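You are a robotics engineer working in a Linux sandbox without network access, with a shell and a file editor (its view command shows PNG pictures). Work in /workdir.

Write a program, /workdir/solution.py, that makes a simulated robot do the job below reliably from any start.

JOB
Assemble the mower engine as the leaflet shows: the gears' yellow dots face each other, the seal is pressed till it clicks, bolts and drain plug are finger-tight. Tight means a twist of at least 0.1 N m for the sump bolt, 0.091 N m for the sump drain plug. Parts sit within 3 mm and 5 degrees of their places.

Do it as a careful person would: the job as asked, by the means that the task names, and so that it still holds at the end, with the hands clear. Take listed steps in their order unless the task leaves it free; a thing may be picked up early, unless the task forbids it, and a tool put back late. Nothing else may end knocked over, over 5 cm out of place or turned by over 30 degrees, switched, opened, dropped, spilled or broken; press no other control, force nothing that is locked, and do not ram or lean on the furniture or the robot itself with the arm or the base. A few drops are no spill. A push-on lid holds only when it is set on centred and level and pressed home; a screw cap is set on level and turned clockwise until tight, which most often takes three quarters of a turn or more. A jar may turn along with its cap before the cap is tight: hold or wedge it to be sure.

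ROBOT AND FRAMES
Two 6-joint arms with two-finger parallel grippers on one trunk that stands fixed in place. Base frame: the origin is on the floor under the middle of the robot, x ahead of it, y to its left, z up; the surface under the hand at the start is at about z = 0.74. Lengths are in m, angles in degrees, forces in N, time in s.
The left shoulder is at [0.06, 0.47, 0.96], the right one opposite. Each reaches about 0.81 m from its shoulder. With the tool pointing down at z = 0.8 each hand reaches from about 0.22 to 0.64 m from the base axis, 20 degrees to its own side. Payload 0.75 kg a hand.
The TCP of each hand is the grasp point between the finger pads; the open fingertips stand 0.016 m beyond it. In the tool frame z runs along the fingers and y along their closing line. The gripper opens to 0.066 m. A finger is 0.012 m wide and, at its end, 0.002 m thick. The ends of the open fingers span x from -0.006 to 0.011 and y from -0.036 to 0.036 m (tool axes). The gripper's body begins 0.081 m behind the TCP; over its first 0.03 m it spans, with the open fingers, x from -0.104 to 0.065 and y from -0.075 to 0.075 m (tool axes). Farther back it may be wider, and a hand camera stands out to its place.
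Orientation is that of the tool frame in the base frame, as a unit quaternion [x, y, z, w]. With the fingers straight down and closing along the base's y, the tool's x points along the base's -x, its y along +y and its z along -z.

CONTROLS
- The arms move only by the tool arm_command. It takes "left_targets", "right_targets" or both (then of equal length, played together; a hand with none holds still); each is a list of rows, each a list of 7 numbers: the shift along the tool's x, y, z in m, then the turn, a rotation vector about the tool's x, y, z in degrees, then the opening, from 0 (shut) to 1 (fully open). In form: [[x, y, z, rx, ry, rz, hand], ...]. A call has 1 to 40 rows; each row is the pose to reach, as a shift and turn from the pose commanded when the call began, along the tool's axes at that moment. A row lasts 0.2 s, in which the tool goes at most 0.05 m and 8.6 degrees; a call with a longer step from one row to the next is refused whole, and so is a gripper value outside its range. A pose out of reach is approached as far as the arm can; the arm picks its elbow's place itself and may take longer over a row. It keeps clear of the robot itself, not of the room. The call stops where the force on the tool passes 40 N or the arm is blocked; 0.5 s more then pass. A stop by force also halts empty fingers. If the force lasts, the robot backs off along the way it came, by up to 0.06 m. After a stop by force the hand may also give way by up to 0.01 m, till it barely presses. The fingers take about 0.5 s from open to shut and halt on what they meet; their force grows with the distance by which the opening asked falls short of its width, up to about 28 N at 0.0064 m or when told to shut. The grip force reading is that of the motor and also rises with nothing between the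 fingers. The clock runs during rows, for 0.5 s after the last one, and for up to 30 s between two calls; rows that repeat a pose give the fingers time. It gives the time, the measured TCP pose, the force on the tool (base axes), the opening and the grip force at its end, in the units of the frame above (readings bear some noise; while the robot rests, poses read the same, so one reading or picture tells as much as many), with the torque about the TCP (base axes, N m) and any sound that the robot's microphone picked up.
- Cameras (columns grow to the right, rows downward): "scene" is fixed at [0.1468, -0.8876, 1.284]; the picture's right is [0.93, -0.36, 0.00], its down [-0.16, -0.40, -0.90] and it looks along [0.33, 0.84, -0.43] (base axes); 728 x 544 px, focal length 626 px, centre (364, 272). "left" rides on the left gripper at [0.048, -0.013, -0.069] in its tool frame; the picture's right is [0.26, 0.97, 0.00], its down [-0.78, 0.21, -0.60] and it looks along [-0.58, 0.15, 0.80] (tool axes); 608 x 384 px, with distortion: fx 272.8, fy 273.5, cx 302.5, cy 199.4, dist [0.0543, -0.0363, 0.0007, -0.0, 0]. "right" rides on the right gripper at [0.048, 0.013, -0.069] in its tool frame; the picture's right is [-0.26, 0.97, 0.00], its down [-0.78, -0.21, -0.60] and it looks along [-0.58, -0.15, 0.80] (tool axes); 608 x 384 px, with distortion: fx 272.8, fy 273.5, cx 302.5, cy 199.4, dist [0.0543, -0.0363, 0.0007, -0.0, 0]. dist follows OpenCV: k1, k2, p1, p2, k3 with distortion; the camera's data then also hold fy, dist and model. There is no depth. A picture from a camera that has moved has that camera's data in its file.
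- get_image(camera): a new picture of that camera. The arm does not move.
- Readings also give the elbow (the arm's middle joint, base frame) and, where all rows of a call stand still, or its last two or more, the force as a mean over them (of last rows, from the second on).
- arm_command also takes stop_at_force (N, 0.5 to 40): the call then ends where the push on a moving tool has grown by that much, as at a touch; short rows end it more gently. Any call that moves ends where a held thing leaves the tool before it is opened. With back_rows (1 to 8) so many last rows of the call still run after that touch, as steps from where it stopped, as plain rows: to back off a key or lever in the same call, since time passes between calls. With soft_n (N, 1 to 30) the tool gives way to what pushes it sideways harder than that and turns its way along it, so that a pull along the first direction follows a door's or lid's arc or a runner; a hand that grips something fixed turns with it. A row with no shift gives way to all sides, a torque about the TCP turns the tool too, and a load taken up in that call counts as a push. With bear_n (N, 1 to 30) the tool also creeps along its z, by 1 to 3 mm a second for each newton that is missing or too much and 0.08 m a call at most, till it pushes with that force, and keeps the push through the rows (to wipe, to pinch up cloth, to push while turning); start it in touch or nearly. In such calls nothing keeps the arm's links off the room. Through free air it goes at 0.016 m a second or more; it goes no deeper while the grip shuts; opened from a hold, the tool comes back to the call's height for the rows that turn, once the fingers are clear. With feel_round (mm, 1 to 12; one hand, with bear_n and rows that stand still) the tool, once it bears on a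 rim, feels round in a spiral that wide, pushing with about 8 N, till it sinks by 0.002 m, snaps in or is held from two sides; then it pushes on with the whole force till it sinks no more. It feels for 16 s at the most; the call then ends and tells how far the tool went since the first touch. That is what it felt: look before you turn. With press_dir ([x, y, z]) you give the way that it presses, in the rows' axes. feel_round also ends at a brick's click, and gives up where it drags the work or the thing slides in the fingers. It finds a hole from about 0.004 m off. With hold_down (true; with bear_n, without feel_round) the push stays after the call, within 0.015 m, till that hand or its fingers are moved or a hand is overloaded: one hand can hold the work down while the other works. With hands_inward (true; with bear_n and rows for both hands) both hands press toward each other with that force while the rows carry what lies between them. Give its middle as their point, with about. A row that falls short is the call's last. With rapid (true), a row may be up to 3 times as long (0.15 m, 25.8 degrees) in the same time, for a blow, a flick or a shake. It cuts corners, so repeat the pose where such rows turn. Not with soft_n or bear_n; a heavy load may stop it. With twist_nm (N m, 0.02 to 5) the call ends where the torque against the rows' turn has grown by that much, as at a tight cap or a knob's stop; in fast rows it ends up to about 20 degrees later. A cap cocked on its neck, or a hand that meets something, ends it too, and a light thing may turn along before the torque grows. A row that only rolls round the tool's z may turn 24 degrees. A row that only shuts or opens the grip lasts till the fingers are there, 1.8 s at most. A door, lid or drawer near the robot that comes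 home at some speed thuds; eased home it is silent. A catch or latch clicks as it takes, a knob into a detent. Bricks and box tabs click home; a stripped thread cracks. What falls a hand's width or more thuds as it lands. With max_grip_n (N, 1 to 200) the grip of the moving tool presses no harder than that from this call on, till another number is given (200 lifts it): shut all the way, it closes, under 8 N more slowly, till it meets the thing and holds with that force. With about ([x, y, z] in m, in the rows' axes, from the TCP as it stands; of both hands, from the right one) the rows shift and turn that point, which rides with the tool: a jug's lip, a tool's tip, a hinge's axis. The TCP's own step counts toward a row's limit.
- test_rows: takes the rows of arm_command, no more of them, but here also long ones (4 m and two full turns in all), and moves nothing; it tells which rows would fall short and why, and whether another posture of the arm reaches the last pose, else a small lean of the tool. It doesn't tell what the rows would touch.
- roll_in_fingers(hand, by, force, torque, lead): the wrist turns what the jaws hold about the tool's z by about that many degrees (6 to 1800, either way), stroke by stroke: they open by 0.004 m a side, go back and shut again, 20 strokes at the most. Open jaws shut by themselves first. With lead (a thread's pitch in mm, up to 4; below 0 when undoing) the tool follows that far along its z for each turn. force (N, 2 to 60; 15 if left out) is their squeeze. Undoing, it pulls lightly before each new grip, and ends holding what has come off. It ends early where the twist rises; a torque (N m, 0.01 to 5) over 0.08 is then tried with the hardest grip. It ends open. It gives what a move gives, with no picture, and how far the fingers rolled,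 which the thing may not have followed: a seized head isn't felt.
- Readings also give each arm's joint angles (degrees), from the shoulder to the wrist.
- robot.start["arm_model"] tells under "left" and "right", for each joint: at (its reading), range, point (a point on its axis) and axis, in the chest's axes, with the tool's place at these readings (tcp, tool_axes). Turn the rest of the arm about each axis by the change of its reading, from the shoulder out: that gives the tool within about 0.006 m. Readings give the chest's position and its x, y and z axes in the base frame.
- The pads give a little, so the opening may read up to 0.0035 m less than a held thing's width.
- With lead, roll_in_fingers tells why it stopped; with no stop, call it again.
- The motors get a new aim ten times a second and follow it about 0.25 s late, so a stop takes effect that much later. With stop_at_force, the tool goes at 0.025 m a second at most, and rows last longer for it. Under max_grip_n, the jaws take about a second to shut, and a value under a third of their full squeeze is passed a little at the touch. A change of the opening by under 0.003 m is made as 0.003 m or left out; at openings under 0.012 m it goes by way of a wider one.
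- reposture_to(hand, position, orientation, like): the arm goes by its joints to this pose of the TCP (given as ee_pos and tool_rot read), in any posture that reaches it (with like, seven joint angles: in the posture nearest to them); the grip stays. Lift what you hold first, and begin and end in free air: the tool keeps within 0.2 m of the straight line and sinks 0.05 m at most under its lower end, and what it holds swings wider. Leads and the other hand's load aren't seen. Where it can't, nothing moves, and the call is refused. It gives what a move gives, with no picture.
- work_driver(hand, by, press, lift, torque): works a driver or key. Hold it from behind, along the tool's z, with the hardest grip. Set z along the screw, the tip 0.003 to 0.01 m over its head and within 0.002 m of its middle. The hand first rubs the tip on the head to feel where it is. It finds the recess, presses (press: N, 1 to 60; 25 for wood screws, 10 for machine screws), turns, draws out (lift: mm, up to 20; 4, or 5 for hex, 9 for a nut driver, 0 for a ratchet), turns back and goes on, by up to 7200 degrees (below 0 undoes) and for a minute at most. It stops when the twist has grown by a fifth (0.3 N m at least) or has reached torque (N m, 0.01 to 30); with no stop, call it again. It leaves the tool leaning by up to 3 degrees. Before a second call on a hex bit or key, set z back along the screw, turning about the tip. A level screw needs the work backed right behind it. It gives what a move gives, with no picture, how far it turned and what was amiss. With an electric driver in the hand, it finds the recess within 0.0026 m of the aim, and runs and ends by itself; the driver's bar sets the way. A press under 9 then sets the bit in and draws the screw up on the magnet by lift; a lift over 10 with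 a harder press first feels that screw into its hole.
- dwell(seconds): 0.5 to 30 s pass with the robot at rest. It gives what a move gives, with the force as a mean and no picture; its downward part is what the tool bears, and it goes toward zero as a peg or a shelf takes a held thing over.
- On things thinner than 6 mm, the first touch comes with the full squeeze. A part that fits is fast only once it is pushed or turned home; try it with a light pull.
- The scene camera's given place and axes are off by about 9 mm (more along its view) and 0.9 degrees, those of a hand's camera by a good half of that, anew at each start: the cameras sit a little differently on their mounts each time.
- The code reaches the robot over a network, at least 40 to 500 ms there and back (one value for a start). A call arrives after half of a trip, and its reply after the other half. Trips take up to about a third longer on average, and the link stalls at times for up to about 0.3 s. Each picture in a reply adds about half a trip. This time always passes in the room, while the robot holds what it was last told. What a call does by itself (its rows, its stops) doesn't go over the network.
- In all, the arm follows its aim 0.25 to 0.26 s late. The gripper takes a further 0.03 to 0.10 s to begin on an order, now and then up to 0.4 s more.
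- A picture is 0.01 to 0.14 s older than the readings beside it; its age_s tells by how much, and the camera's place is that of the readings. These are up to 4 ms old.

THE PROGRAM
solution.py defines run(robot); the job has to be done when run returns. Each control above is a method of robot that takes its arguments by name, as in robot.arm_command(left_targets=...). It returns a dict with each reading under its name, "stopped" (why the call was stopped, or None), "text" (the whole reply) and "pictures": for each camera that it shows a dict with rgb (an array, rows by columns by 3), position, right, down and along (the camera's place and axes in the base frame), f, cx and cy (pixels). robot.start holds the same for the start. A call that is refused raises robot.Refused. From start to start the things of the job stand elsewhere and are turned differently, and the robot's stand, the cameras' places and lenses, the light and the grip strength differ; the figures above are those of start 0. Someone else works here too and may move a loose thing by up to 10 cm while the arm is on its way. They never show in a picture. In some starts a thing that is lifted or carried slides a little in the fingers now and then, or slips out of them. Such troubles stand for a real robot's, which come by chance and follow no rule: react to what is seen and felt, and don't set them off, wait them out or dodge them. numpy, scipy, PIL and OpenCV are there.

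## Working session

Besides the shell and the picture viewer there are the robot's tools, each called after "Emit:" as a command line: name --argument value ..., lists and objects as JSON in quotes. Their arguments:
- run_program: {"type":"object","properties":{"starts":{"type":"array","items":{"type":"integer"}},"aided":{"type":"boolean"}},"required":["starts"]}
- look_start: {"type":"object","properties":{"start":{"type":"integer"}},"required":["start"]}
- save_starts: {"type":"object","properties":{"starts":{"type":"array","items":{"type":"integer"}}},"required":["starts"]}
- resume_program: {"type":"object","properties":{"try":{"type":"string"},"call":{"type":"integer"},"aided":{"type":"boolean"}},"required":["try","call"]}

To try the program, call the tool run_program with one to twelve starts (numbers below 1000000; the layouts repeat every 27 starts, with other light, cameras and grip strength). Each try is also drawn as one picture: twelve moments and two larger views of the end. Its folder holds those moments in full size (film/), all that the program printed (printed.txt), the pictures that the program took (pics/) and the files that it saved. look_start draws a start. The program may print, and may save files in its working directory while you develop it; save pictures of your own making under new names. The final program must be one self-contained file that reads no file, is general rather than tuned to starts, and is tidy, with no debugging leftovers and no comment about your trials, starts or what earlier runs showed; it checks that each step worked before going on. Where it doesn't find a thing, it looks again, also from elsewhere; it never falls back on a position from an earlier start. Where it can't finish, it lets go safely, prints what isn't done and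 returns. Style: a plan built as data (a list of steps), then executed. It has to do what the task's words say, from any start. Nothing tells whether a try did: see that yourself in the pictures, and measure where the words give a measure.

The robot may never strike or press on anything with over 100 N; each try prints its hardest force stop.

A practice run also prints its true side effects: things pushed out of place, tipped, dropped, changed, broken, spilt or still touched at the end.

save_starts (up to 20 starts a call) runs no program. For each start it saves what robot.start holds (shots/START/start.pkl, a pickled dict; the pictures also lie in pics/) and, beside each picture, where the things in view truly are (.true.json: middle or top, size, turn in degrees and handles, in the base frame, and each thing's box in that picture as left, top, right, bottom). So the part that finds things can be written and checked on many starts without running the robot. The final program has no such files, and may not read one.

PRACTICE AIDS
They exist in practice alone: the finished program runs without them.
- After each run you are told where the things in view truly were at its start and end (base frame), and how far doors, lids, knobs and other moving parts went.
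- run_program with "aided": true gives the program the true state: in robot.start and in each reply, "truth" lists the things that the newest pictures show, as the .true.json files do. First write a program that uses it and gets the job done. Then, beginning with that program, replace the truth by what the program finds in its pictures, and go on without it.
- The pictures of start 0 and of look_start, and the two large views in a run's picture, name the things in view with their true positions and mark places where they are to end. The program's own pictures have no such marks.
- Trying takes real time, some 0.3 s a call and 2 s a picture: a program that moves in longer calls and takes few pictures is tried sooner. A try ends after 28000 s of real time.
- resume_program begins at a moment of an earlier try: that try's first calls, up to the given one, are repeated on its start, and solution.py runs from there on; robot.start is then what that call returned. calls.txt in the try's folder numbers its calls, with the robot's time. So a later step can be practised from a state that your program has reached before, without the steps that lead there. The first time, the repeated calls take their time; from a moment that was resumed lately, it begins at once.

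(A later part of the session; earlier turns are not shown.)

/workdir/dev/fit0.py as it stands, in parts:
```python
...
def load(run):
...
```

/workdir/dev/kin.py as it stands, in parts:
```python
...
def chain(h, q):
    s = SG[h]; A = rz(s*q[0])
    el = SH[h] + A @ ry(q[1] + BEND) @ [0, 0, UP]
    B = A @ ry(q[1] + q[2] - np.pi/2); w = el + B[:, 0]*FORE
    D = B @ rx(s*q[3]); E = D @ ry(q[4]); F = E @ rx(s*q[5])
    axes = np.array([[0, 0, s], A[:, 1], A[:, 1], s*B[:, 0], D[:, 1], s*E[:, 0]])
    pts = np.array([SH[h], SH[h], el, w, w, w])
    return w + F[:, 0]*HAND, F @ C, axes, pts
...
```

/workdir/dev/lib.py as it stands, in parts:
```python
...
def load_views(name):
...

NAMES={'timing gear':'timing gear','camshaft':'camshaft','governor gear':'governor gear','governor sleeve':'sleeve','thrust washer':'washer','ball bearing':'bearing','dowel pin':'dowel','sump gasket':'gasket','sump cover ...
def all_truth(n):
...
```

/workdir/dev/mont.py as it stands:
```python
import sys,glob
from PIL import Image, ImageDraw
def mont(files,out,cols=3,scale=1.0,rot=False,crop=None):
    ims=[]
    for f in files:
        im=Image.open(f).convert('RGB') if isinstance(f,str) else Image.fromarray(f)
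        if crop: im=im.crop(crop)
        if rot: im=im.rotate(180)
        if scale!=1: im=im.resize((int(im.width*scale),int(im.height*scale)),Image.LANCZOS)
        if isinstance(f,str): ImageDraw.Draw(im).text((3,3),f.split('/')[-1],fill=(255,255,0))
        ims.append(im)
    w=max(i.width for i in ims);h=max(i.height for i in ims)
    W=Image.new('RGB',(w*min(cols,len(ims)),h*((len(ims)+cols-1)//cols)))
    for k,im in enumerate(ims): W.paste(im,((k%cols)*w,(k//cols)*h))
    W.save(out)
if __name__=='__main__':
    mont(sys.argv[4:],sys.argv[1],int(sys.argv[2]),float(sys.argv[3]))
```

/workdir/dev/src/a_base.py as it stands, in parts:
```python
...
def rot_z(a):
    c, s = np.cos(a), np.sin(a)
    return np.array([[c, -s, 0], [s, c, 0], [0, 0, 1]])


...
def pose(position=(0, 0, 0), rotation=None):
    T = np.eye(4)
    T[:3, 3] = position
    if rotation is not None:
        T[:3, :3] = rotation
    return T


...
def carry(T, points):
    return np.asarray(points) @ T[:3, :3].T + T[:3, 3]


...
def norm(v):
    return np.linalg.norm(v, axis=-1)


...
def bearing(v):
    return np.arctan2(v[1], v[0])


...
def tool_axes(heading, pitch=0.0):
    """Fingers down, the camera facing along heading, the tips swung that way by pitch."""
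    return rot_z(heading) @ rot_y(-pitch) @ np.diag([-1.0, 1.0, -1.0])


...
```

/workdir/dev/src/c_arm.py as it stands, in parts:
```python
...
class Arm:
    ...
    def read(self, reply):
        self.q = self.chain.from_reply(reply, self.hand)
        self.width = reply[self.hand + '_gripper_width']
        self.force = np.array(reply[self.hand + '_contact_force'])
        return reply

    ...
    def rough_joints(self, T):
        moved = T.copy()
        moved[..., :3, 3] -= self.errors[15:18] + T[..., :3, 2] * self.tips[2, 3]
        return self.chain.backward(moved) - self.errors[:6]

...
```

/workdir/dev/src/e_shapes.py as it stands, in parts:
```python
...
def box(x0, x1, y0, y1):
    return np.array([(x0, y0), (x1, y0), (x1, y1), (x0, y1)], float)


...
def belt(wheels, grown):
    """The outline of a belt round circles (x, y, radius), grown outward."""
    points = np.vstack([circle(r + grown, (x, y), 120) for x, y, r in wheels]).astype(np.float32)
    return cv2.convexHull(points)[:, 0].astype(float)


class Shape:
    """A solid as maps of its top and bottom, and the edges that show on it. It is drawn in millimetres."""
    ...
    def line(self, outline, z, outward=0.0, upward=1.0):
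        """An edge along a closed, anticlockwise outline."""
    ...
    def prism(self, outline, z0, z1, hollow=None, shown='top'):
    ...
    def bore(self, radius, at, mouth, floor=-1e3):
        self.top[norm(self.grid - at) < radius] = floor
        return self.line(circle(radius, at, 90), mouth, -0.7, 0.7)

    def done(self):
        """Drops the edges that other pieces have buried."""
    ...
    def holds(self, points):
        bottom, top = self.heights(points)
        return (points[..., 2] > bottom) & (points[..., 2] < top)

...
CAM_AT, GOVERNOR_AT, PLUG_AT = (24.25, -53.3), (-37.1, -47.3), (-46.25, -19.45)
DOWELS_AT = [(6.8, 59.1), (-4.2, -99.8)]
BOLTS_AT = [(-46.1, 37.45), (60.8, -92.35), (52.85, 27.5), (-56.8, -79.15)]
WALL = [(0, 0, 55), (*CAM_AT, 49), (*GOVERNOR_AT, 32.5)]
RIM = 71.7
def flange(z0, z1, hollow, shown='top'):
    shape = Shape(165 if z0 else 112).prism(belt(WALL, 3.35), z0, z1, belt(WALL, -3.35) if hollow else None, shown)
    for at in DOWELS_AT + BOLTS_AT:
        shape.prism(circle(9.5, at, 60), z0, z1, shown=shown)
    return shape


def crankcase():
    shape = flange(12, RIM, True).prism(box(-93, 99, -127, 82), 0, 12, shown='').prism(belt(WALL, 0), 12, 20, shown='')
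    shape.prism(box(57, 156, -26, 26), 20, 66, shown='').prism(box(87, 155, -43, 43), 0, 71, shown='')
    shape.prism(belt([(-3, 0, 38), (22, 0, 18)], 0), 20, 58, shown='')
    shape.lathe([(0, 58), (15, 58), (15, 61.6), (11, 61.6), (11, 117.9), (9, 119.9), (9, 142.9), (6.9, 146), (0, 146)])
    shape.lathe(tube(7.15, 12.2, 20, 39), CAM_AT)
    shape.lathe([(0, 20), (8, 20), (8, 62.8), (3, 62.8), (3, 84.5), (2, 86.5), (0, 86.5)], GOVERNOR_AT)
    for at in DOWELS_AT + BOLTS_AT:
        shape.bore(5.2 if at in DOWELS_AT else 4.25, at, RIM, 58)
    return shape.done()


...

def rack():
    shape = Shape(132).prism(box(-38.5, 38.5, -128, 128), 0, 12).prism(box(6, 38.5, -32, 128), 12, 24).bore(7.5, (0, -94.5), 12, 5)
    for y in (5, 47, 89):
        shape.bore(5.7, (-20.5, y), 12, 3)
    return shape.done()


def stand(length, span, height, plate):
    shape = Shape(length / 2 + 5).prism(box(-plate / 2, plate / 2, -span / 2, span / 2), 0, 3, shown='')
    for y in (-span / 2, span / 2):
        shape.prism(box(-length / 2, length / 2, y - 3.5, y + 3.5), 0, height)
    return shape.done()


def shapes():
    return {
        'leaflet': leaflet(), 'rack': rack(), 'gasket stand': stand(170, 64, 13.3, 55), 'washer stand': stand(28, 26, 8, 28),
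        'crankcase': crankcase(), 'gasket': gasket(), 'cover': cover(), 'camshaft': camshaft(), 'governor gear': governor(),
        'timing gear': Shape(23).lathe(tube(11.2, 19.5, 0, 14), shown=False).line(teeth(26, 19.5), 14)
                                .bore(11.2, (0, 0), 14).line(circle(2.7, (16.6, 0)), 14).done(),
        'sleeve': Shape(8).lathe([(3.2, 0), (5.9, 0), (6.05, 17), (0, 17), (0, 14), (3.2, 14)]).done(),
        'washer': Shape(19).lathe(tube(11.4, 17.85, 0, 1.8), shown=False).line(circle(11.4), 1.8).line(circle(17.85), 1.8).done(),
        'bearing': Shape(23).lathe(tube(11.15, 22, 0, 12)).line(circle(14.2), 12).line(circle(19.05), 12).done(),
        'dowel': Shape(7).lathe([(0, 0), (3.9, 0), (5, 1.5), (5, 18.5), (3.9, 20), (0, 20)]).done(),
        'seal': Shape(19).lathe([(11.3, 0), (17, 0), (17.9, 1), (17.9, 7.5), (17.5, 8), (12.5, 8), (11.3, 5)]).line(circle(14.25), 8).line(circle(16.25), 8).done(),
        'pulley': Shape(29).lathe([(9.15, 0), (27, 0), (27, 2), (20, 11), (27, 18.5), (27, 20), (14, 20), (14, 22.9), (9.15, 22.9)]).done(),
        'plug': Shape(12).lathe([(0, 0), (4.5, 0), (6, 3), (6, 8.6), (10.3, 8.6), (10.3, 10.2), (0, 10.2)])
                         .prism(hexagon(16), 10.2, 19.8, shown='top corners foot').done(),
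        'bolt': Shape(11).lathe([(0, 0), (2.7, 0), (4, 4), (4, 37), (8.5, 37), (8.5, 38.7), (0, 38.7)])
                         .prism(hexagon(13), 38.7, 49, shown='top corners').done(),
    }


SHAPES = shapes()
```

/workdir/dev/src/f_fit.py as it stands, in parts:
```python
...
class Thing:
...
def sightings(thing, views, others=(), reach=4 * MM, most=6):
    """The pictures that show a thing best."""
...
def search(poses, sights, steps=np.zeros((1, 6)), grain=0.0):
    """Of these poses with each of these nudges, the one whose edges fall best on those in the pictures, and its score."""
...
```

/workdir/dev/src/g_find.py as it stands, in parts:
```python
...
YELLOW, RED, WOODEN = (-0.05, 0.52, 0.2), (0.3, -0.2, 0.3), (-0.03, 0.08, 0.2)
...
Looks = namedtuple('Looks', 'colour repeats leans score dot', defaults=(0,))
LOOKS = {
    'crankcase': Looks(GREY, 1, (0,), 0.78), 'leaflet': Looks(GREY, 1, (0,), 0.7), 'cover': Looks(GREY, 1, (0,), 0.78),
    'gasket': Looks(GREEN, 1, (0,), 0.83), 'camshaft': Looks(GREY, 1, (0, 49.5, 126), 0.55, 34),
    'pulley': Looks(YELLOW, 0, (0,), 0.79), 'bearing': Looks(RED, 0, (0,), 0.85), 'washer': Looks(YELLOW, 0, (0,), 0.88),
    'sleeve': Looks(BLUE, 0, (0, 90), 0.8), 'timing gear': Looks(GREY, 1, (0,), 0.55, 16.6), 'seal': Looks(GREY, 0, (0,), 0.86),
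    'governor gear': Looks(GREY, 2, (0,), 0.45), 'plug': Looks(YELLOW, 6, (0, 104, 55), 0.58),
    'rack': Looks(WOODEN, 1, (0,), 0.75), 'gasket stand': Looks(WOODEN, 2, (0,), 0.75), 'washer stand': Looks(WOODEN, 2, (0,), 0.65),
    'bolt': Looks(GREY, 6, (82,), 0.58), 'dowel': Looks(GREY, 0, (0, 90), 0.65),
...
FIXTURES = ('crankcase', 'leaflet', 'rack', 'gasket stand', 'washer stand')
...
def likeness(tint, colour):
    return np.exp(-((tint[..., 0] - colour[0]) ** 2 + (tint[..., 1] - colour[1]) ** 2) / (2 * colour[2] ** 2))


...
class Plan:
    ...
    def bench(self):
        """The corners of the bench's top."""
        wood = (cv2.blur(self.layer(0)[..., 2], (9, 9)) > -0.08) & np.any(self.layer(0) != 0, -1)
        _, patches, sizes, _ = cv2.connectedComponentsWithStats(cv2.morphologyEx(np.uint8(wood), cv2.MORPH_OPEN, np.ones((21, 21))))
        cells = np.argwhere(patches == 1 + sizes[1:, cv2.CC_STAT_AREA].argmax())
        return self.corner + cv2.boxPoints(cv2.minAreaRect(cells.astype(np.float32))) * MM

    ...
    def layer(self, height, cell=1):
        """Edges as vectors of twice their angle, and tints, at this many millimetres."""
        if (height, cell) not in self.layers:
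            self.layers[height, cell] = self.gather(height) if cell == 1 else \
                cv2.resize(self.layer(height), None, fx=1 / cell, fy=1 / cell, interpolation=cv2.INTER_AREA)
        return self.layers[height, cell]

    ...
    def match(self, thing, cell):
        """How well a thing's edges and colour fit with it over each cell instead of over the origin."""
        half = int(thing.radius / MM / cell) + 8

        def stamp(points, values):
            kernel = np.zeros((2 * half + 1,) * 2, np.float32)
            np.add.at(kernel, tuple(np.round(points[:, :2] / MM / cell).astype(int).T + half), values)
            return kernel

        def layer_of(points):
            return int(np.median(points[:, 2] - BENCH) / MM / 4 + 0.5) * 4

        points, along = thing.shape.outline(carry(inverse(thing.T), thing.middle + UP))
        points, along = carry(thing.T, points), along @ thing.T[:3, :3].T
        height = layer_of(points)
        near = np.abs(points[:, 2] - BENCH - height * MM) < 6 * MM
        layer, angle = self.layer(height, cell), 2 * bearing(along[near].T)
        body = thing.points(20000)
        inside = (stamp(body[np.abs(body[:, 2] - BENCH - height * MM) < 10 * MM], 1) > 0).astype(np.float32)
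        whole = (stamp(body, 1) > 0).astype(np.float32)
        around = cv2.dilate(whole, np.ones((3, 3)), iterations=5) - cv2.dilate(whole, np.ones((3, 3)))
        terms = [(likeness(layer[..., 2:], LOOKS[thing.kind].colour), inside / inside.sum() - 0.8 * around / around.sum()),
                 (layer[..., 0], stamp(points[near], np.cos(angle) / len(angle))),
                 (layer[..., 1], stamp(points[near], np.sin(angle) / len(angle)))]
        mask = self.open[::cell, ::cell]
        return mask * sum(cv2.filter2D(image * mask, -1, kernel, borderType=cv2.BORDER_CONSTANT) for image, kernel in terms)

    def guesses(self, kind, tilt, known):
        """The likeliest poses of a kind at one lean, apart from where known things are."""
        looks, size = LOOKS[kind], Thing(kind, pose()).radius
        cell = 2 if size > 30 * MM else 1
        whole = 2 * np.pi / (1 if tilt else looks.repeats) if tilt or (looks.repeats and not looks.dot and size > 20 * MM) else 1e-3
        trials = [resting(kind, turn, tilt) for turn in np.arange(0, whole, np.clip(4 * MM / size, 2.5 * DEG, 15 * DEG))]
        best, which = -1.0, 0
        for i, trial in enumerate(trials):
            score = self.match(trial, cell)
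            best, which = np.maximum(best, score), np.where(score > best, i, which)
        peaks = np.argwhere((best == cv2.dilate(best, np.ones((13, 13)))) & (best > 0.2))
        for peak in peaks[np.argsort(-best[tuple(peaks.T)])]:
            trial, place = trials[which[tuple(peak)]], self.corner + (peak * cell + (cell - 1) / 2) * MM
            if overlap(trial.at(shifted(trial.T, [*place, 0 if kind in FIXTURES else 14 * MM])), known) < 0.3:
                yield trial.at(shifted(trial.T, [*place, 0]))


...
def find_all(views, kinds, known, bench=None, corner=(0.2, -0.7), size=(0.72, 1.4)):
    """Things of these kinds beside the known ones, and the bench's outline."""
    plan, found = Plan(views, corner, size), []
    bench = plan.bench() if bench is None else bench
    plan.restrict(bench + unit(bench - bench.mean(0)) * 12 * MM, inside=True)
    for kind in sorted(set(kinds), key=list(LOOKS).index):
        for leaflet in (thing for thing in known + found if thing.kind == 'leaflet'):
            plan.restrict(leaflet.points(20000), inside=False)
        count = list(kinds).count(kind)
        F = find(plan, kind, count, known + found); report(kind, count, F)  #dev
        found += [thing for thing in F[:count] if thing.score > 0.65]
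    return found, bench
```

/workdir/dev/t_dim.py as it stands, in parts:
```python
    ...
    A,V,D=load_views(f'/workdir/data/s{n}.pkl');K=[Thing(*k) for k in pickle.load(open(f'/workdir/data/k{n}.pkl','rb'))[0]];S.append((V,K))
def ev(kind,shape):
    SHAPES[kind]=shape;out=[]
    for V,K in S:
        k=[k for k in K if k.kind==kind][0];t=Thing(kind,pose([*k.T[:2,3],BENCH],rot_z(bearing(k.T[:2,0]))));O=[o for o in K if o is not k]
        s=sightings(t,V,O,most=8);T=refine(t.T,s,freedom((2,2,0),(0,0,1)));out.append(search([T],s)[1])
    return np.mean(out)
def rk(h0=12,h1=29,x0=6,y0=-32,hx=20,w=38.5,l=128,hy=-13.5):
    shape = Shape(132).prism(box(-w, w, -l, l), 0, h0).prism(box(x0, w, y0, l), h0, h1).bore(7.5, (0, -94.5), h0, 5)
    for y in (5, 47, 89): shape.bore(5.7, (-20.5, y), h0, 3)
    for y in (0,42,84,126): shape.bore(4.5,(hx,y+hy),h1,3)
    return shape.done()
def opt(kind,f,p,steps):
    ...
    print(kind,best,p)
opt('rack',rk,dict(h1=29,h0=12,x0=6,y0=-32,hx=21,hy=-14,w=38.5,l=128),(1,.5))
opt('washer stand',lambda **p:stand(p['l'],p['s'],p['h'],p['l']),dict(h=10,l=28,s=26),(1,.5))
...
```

```bash
cd /workdir/dev; python - <<'EOF'
s=open('t_dim.py').read()
s=s[:s.index("opt('rack'")]+'''
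def ev(kind,shape):
    SHAPES[kind]=shape;out=[]
    for V,K in S:
        k=[k for k in K if k.kind=='crankcase'][0];t=Thing(kind,k.T)
        s=sightings(t,V,K,most=8);out.append(search([t.T],s,grain=.8*MM)[1])
    return np.mean(out)
opt('x',lambda **p:Shape(165).prism(box(p['x0'],p['x1'],p['y0'],p['y1']),0,p['h']+.3).done(),dict(h=14,x0=-93,x1=99,y0=-127,y1=82),(2,1,.5))
opt('x',lambda **p:Shape(165).prism(box(p['x0'],p['x1'],p['y0'],p['y1']),0,p['h']+.3).done(),dict(h=72,x0=87,x1=155,y0=-43,y1=43),(2,1,.5))
'''
open('t_dim2.py','w').write(s)
s=open('src/e_shapes.py').read()
a=s.index("def rack");b=s.index("def stand")
s=s[:a]+'''def rack():
    shape = Shape(132).prism(box(-37.5, 37.5, -128, 128), 0, 16).prism(box(5.5, 37.5, -33, 128), 16, 32).bore(7.5, (0, -94.5), 16, 5)
    for y in (5, 47, 89):
        shape.bore(5.7, (-20.5, y), 16, 5)
    for y in (-16, 26, 68, 110):
        shape.bore(4.5, (20, y), 32, 5)
    return shape.done()


'''+s[b:]
s=s.replace("stand(28, 26, 8, 28)","stand(28.5, 26, 11, 28.5)")
open('src/e_shapes.py','w').write(s)
s=open('src/g_find.py').read()
s=s.replace("""        cells = np.argwhere(patches == 1 + sizes[1:, cv2.CC_STAT_AREA].argmax())
""","""        areas = np.r_[0, sizes[1:, cv2.CC_STAT_AREA]]
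        cells = np.argwhere((areas > areas.max() / 5)[patches])
""").replace("(9, 9)) > -0.08)","(9, 9)) > -0.07)").replace("np.ones((21, 21))","np.ones((31, 31))")
s=s.replace("""                cv2.resize(self.layer(height), None, fx=1 / cell, fy=1 / cell, interpolation=cv2.INTER_AREA)""","""                cv2.GaussianBlur(self.layer(height), (0, 0), 1.2)[::cell, ::cell] * np.float32([2, 2, 1, 1])""").replace("(peak * cell + (cell - 1) / 2) * MM","peak * cell * MM")
s=s.replace("'rack': Looks(WOODEN, 1, (0,), 0.75)","'rack': Looks(WOODEN, 1, (0,), 0.85)")
s=s.replace("""        terms = [(likeness(layer[..., 2:], LOOKS[thing.kind].colour), inside / inside.sum() - 0.8 * around / around.sum()),""","""        colour = LOOKS[thing.kind].colour
        terms = [(likeness(layer[..., 2:], colour) * (colour is not WOODEN), inside / inside.sum() - 0.8 * around / around.sum()),""").replace("(best > 0.2)","(best > 0.1)")
open('src/g_find.py','w').write(s)
EOF
export OMP_NUM_THREADS=1 OPENBLAS_NUM_THREADS=1; python t_dim2.py;  python t_find.py 1 4 5 6 2 & python t_find.py 14 9 11 12 19 > /tmp/o11; wait; cat /tmp/o11
```

```text
x 0.7373269770856831 {'h': 16, 'x0': -92.5, 'x1': 99, 'y0': -126.5, 'y1': 80.5}
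x 0.6475309048503672 {'h': 70, 'x0': 88.5, 'x1': 152, 'y0': -45, 'y1': 42.5}
== start 1
camshaft      0.94(0.54 0.92) z5 l0 
dowel         1.01(0.66 0.94) z-0 l0   0.80(0.52 0.96) z0 l0   | 0.39(0.25 0.50) z-0 l92 ?(0.38,-0.40)
  t50 22 bench 0.612 x 0.997
== start 4
  t45 22 bench 0.610 x 0.993
== start 5
plug          0.83(0.48 0.56) z0 l105   | 0.45(0.28 0.83) z20 l57 ?(0.47,-0.52)
bolt          1.04(0.60 0.86) z-1 l83   1.00(0.58 0.87) z-0 l82   0.97(0.56 0.90) z-2 l79   0.94(0.55 0.94) z-0 l81 
dowel         1.01(0.65 0.97) z0 l0   0.95(0.65 0.97) z4 l1 
  t57 22 bench 0.615 x 0.998
== start 6
leaflet       1.37(0.96 0.68) z2 l0 
  t50 22 bench 0.617 x 1.000
== start 2
gasket stand  0.71(0.53 0.81) z-0 l0   | 0.68(0.51 0.86) z-0 l0 
  t50 22 bench 0.603 x 0.999
== start 14
camshaft      0.99(0.57 0.96) z5 l0 
governor gear 0.63(0.28 0.57) z0 l0   | 0.41(0.19 0.63) z18 l2 ?(0.59,-0.35)
  t48 21 bench 0.620 x 1.055
== start 9
  t51 22 bench 0.611 x 0.998
== start 11
washer        0.91(0.84 0.83) z11 l1 
  t47 22 bench 0.616 x 0.999
== start 12
dowel         1.01(0.66 0.97) z0 l0   0.82(0.53 0.96) z0 l0   | 0.49(0.32 0.49) z-4 l92 ?(0.57,-0.54)
  t62 22 bench 0.612 x 0.995
== start 19
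washer        0.92(0.85 0.93) z12 l1   | 0.29(0.85 0.00) z-0 l0 ?(0.30,-0.03)
  t50 22 bench 0.613 x 0.995
```

```bash
cd /workdir/dev
python - <<'EOF'
s=open('src/e_shapes.py').read()
s=s.replace("shape = flange(12, RIM, True).prism(box(-93, 99, -127, 82), 0, 12, shown='').prism(belt(WALL, 0), 12, 20, shown='')","shape = flange(16, RIM, True).prism(box(-93, 99, -127, 81), 0, 16, shown='').prism(belt(WALL, 0), 16, 20, shown='')")
s=s.replace("prism(box(87, 155, -43, 43), 0, 71, shown='')","prism(box(87, 154, -44, 44), 0, 71, shown='')")
open('src/e_shapes.py','w').write(s)
s=open('src/g_find.py').read()
s=s.replace("if thing.score > 0.65]","if thing.score > (0.65 if kind in FIXTURES else 0.55)]")
open('src/g_find.py','w').write(s)
EOF
cat > src/h_room.py <<'EOF'


# ---------------------------------------------------------------------------- room for the hand

def section(x0, x1, y0, y1, z, step, filled=False):
    """Points round a rectangle across the tool, or all over it; in millimetres."""
    xs, ys = (np.linspace(a, b, int((b - a) / step) + 2) for a, b in ((x0, x1), (y0, y1)))
    return [(x, y, z) for x in xs for y in ys if filled or x in (x0, x1) or y in (y0, y1)]


FINGER_SKIN = np.vstack([section(*(np.interp(-z, (-15.5, 45, 81), side) for side in
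                                   ((-1.5, -23, -27), (9.5, 21, 21), (0, 5.5, 8), (2.3, 28, 34))), z, 3 + (15.5 - z) / 8)
                         for z in (15.5, 12.5, 9, 5, 0, -6, -13, -21, -30, -40, -51, -63, -75)]) * MM
BODY_SKIN = np.vstack([section(-109, 70, -80, 80, -77, 15, True), section(35, 96, -32, 32, -51, 14, True),
                       *(section(-130, 70, -80, 80, z, 22) for z in (-100, -125, -160))]) * MM


def hand_points(width):
    """Points on the hand at this opening, in the tool's frame."""
    finger = FINGER_SKIN + [0, width / 2, 0]
    return np.vstack([finger, finger * [1, -1, 1], BODY_SKIN])


class Relief:
    """The heights of the things on the bench, grown sideways by several margins."""

    CORNER, SIZE, MARGINS = np.array([0.1, -0.8]), (900, 1600), np.array([0, 1, 2, 3, 5, 8, 12])

    def __init__(self, things):
        heights = np.zeros(self.SIZE, np.float32)
        for thing in things:
            points = carry(thing.T, thing.shape.cloud)
            np.maximum.at(heights, self.cells(points), points[:, 2].astype(np.float32))
        heights = cv2.morphologyEx(heights, cv2.MORPH_CLOSE, np.ones((3, 3)))
        self.maps = np.dstack([cv2.dilate(heights, cv2.getStructuringElement(cv2.MORPH_ELLIPSE, (2 * m + 1,) * 2))
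                               for m in self.MARGINS])

    def cells(self, points):
        return tuple(np.clip((points[..., k] - self.CORNER[k]) / MM + 0.5, 0, self.SIZE[k] - 1).astype(int) for k in (0, 1))

    def room(self, poses, points, upright=3.0):
        """For each pose of these points, how near they come to a thing; room above one counts upright times."""
        placed = (points @ np.swapaxes(poses[..., :3, :3], -1, -2) + poses[..., None, :3, 3]).astype(np.float32)
        over = np.maximum(placed[..., 2:] - self.maps[self.cells(placed)], 0)
        room = np.hypot(self.MARGINS.astype(np.float32) * MM, upright * over).min((-1, -2))
        return np.where(placed[..., 2].min(-1) > BENCH - 1.6 * MM, np.minimum(room, 12 * MM), 0)


# ---------------------------------------------------------------------------- grips

# How a kind is held: the width between the fingers, how far down its axis the fingertips go, and
# its greatest width across the fingers' way (all in mm), and the most that the tool may lean to its axis.
Hold = namedtuple('Hold', 'width floor across pitch')
HOLDS = {
    'timing gear': Hold(38, 4, 42, 40), 'camshaft': Hold(14, 54, 14, 40), 'governor gear': Hold(43, 1.5, 47, 40),
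    'sleeve': Hold(12, 9.5, 12, 40), 'washer': Hold(35, -0.5, 36, 40), 'bearing': Hold(42, 3, 44, 40),
    'dowel': Hold(10, 12, 10, 40), 'gasket': Hold(6.7, -4, 7, 40), 'cover': Hold(46, 27, 46, 40), 'bolt': Hold(13, 39.7, 15, 50),
    'plug': Hold(16, 11.2, 18.5, 50), 'seal': Hold(35.8, 2.5, 36, 40), 'pulley': Hold(52, 4, 54, 40),
}
KEYED = ('timing gear', 'camshaft', 'gasket', 'cover')
PITCHES = np.arange(-140, 141, 10) * DEG


def grip_sites(kind):
    """Where (x, y in mm) and facing which way the fingers may take a kind."""
    if kind != 'gasket':
        return [((0, 0), heading) for heading in np.arange(0, 360, 10) * DEG]
    band = Shape(1).line(belt(WALL, 0), 0).edges[::4]
    return [(at, bearing(along * way)) for at, along in zip(band[:, :2], band[:, 3:5]) for way in (1, -1)
            if norm(at - np.array(DOWELS_AT + BOLTS_AT)).min() > 23]


def grip_pose(kind, at, heading, pitch):
    """The tool's pose in the frame of the thing that it holds."""
    axes = tool_axes(heading, pitch)
    pad = axes @ [4, 0, 15 - 4 * abs(np.sin(pitch))]
    lowest = (np.array([(-1, 0, 15), (9, 0, 15), (-4, 0, 7), (10.5, 0, 7)]) @ axes[2]).min()
    return pose(np.r_[at - pad[:2], HOLDS[kind].floor - lowest] * MM, axes)


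GRIPS = {kind: np.array([[grip_pose(kind, *site, pitch) for pitch in PITCHES] for site in grip_sites(kind)]) for kind in HOLDS}


def grip_costs(arm, thing, relief, gap_, rise):
    """For each of a thing's grips, how awkward it is for this arm, down on the thing and risen from it."""
    hold, tools = HOLDS[thing.kind], thing.T @ GRIPS[thing.kind]
    risen = tools.copy()
    risen[..., 2, 3] += rise
    low, high = arm.rough_joints(tools), arm.rough_joints(risen)
    leeway = np.minimum(arm.chain.leeway(low), arm.chain.leeway(high))
    slant, skew = np.arccos(np.clip(-tools[..., 2, 2], -1, 1)), np.abs(tools[..., 2, 1])
    usable = (leeway > 3 * DEG) & (slant < (hold.pitch + 6) * DEG) & (skew < 0.13) & (np.abs(low - high).max(-1) < 60 * DEG)
    room = np.zeros(usable.shape)
    room[usable] = relief.room(tools[usable], hand_points(hold.across * MM + 2 * gap_))
    cost = (slant / (25 * DEG)) ** 2 + (np.maximum(15 * DEG - leeway, 0) / (7 * DEG)) ** 2 + (skew / 0.1) ** 2
    return np.where(room > 0.5 * MM, cost + 12 * np.exp(-room / (1.5 * MM)) - room / (40 * MM), np.inf)
EOF
cat > t_grip.py <<'EOF'
from lib import *
RIMZ=71.7
SE=[('timing gear',(0,0),61.6,146,bearing(CAM_AT)),('camshaft',CAM_AT,27,45,bearing(CAM_AT)+np.pi),('governor gear',GOVERNOR_AT,62.8,86.5,0),('sleeve',GOVERNOR_AT,73.5,86.5,0),('washer',(0,0),75.6,146,0),('bearing',(0,0),77.6,146,0),
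*[('dowel',a,61.7,72,0) for a in DOWELS_AT],('gasket',(0,0),76.7,146,0),('cover',(0,0),73.5,146,0),*[('bolt',a,70,98,0) for a in BOLTS_AT],('plug',PLUG_AT,100,104,0),('seal',(0,0),112,146,0),('pulley',(0,0),120,146,0)]
for n in map(int,sys.argv[1:]):
    A,V,D=load_views(f'/workdir/data/s{n}.pkl');K=[Thing(*k) for k in pickle.load(open(f'/workdir/data/k{n}.pkl','rb'))[0]];E=[k for k in K if k.kind=='crankcase'][0];t=time.time()
    todo=list(K);out=[]
    for kind,at,z,mouth,turn in SE:
        c=[k for k in todo if k.kind==kind]
        if not c: continue
        th=c[0];todo.remove(th);R=Relief([k for k in K if k is not th]);seat=th.at(E.T@pose([at[0]*MM,at[1]*MM,z*MM],rot_z(turn)));res=[];pk=[];st=[]
        for h,a in A.items():
            p=grip_costs(a,th,R,3*MM,30*MM);s=grip_costs(a,seat,R,1.5*MM,(mouth-z+12)*MM);pk.append(p.min());st.append(s.min())
            if kind not in KEYED: p,s=p.min(0,keepdims=True),s.min(0,keepdims=True)
            tot=p+s;i=np.unravel_index(tot.argmin(),tot.shape);res.append((tot.min(),h[0],PITCHES[i[1]]/DEG))
        b=min(res);out.append('%s %s'%(kind[:4],'%s%.0f/%.0f'%(b[1],b[2],b[0]) if b[0]<1e3 else 'RELAY(%.0f,%.0f)'%(min(pk),min(st))));th.T=seat.T
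    print(n,'E(%.2f,%.2f)'%tuple(E.T[:2,3]),' '.join(out),'t%.0f'%(time.time()-t))
EOF
export OMP_NUM_THREADS=1 OPENBLAS_NUM_THREADS=1; python t_grip.py 0 1 2 3 4 5 6 & python t_grip.py 7 8 9 11 12 14 19 > /tmp/o11; wait; cat /tmp/o11
```

```text
0 E(0.45,0.08) timi r30/3 cams RELAY(1,-0) gove r20/3 slee r-20/1 wash r30/9 bear r30/3 dowe RELAY(-0,0) dowe r-10/1 gask l0/2 cove l-10/-0 bolt RELAY(2,-0) bolt RELAY(inf,0) bolt RELAY(inf,-0) bolt r50/5 plug r-20/1 seal RELAY(-0,7) pull r40/6 t2
1 E(0.40,0.13) timi l0/-1 cams r30/2 gove r20/3 slee r-20/2 wash r-40/13 bear r-40/5 dowe l0/0 dowe r30/4 gask l-10/1 cove l0/-0 bolt RELAY(inf,-0) bolt RELAY(inf,-0) bolt l-50/12 bolt RELAY(inf,-0) plug r-20/2 seal l-10/11 pull r-40/5 t2
2 E(0.50,-0.06) timi RELAY(-0,-0) cams r-10/-0 gove r0/1 slee r-20/2 wash r-20/7 bear r-10/-0 dowe RELAY(inf,2) dowe r0/0 gask l-40/8 cove l40/5 bolt RELAY(inf,-0) bolt r50/5 bolt RELAY(inf,1) bolt RELAY(inf,-0) plug r0/-1 seal r-10/8 pull r-10/-0 t2
3 E(0.44,0.04) timi r20/1 cams RELAY(-0,-0) gove r20/5 slee r0/0 wash r-30/9 bear l-10/-0 dowe r-30/5 dowe r0/0 gask l0/2 cove l20/1 bolt RELAY(-0,-0) bolt RELAY(1,-0) bolt RELAY(-0,-0) bolt RELAY(inf,-0) plug r-10/-0 seal RELAY(-0,7) pull r-20/1 t2
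4 E(0.39,-0.07) timi r0/-1 cams r0/-1 gove r0/1 slee r0/0 wash r0/6 bear r0/-1 dowe r0/0 dowe r0/0 gask l0/2 cove l-20/1 bolt r50/5 bolt RELAY(-0,-0) bolt RELAY(inf,-0) bolt RELAY(inf,-0) plug RELAY(inf,-0) seal r0/6 pull r-10/-0 t2
5 E(0.44,-0.01) timi RELAY(1,-0) cams r0/-1 gove r10/2 slee r0/0 wash r-10/7 bear r-10/-0 dowe r-20/2 dowe r0/0 gask l10/2 cove RELAY(1,-0) bolt r-50/5 bolt r-50/6 bolt RELAY(1,0) bolt RELAY(0,-0) plug RELAY(1,-0) seal RELAY(1,8) pull r-10/-0 t2
6 E(0.40,0.09) timi l-10/-0 cams RELAY(-0,-0) gove r10/2 slee r-10/0 wash r-30/9 bear l0/-1 dowe RELAY(3,0) dowe r0/0 gask l0/2 cove l10/-0 bolt RELAY(-0,-0) bolt RELAY(-0,0) bolt RELAY(7,-0) bolt r50/5 plug r-10/-0 seal RELAY(2,7) pull r-20/1 t2
7 E(0.44,0.08) timi RELAY(1,-0) cams r20/2 gove r10/1 slee r-10/1 wash r30/9 bear l0/-1 dowe RELAY(-0,0) dowe r-10/1 gask l0/2 cove l-10/-0 bolt r50/5 bolt RELAY(1,0) bolt RELAY(inf,-0) bolt RELAY(inf,-0) plug l-10/-0 seal RELAY(-0,7) pull r30/2 t2
8 E(0.45,0.18) timi RELAY(-0,-0) cams RELAY(inf,-0) gove l20/3 slee r-40/6 wash l10/6 bear l30/3 dowe l0/0 dowe r30/3 gask l0/2 cove l-20/1 bolt RELAY(1,-0) bolt RELAY(inf,-0) bolt RELAY(inf,-0) bolt RELAY(inf,-0) plug r-40/5 seal l-10/8 pull RELAY(-0,-0) t2
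9 E(0.39,0.13) timi l20/2 cams RELAY(-0,-0) gove r20/3 slee r-20/2 wash r-40/11 bear l0/-1 dowe RELAY(-0,0) dowe r-30/5 gask l0/2 cove l-10/-0 bolt r-50/12 bolt RELAY(inf,-0) bolt RELAY(1,-0) bolt RELAY(2,-0) plug r-20/1 seal RELAY(-0,7) pull r-40/5 t2
11 E(0.45,0.18) timi l0/-1 cams l-30/4 gove RELAY(-0,0) slee r40/9 wash RELAY(9,6) bear l-20/2 dowe l20/3 dowe l-10/1 gask l0/2 cove l-20/1 bolt l-40/4 bolt RELAY(inf,-0) bolt RELAY(-0,-0) bolt l-50/9 plug r-40/6 seal RELAY(-0,7) pull l-10/-0 t2
12 E(0.45,-0.01) timi l20/1 cams RELAY(0,-0) gove r10/0 slee r0/0 wash r-20/7 bear r-10/0 dowe r-20/2 dowe r20/2 gask l-10/2 cove l-20/2 bolt r50/5 bolt r50/6 bolt RELAY(-0,0) bolt r50/6 plug r-30/3 seal RELAY(0,8) pull r-10/-0 t2
14 E(0.44,0.19) timi l10/-0 cams RELAY(-0,-0) slee l0/0 wash l-20/8 bear RELAY(-0,-0) dowe RELAY(-0,0) dowe r-30/4 gask l-10/1 cove l-10/0 bolt RELAY(0,-0) bolt r-50/6 bolt RELAY(5,-0) bolt l-50/7 plug l-30/4 seal RELAY(4,7) pull RELAY(-0,-0) t2
19 E(0.45,0.09) timi RELAY(0,-0) cams r30/3 gove r20/3 slee r-20/1 wash RELAY(inf,6) bear r30/3 dowe RELAY(1,0) dowe r-10/1 gask l-10/1 cove l-10/-0 bolt RELAY(-0,-0) bolt RELAY(inf,1) bolt RELAY(inf,-0) bolt RELAY(-0,-0) plug r20/7 seal l0/7 pull r30/3 t2
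```

```bash
cd /workdir; ls -la dev dev/src; wc -l dev/src/*.py
```

```text
dev:
total 136
drwxr-xr-x 4 agent agent 4096 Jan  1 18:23 .
drwxr-xr-x 9 agent agent 4096 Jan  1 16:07 ..
drwxr-xr-x 2 agent agent 4096 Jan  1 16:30 __pycache__
-rw-r--r-- 1 agent agent 4970 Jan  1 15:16 ba0.py
-rw-r--r-- 1 agent agent 1219 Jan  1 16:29 cal_runs.py
-rw-r--r-- 1 agent agent 1579 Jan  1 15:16 cam.py
-rw-r--r-- 1 agent agent 1865 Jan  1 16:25 circ.py
-rw-r--r-- 1 agent agent 2481 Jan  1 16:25 cu.py
-rw-r--r-- 1 agent agent 1158 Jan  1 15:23 fit0.py
-rw-r--r-- 1 agent agent 1581 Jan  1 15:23 fit1.py
-rw-r--r-- 1 agent agent 1827 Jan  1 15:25 fit2.py
-rw-r--r-- 1 agent agent 3175 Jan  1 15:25 fit3.py
-rw-r--r-- 1 agent agent 2269 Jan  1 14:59 kin.py
-rw-r--r-- 1 agent agent 2638 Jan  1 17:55 lib.py
-rw-r--r-- 1 agent agent  817 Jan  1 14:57 mont.py
-rw-r--r-- 1 agent agent 2856 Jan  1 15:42 pick_survey.py
-rw-r--r-- 1 agent agent 1027 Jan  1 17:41 plot.py
drwxr-xr-x 2 agent agent 4096 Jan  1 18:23 src
-rw-r--r-- 1 agent agent 2093 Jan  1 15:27 t_cal.py
-rw-r--r-- 1 agent agent 2609 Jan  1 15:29 t_cal2.py
-rw-r--r-- 1 agent agent  467 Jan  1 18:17 t_chk.py
-rw-r--r-- 1 agent agent 1740 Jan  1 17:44 t_col.py
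-rw-r--r-- 1 agent agent 1435 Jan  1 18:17 t_dim.py
-rw-r--r-- 1 agent agent 1690 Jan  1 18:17 t_dim2.py
-rw-r--r-- 1 agent agent 1487 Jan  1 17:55 t_find.py
-rw-r--r-- 1 agent agent 1503 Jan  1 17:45 t_fix.py
-rw-r--r-- 1 agent agent 1557 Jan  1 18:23 t_grip.py
-rw-r--r-- 1 agent agent  751 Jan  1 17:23 t_servo.py
-rw-r--r-- 1 agent agent 2207 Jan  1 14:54 x0.py
-rw-r--r-- 1 agent agent 1862 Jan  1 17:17 x_servo.py
-rw-r--r-- 1 agent agent 1668 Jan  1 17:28 x_servo2.py
-rw-r--r-- 1 agent agent 1181 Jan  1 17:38 x_servo3.py
-rw-r--r-- 1 agent agent  368 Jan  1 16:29 x_survey.py

dev/src:
total 96
drwxr-xr-x 2 agent agent  4096 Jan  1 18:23 .
drwxr-xr-x 4 agent agent  4096 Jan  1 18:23 ..
-rw-r--r-- 1 agent agent  7109 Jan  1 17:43 a_base.py
-rw-r--r-- 1 agent agent  9593 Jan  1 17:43 b_camera.py
-rw-r--r-- 1 agent agent  8379 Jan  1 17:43 c_arm.py
-rw-r--r-- 1 agent agent  1301 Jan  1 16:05 d_survey.py
-rw-r--r-- 1 agent agent 12843 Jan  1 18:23 e_shapes.py
-rw-r--r-- 1 agent agent  8670 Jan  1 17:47 f_fit.py
-rw-r--r-- 1 agent agent 13426 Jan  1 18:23 g_find.py
-rw-r--r-- 1 agent agent  5332 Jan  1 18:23 h_room.py
  197 dev/src/a_base.py
  191 dev/src/b_camera.py
  173 dev/src/c_arm.py
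   30 dev/src/d_survey.py
  257 dev/src/e_shapes.py
  175 dev/src/f_fit.py
  237 dev/src/g_find.py
   96 dev/src/h_room.py
 1356 total
```

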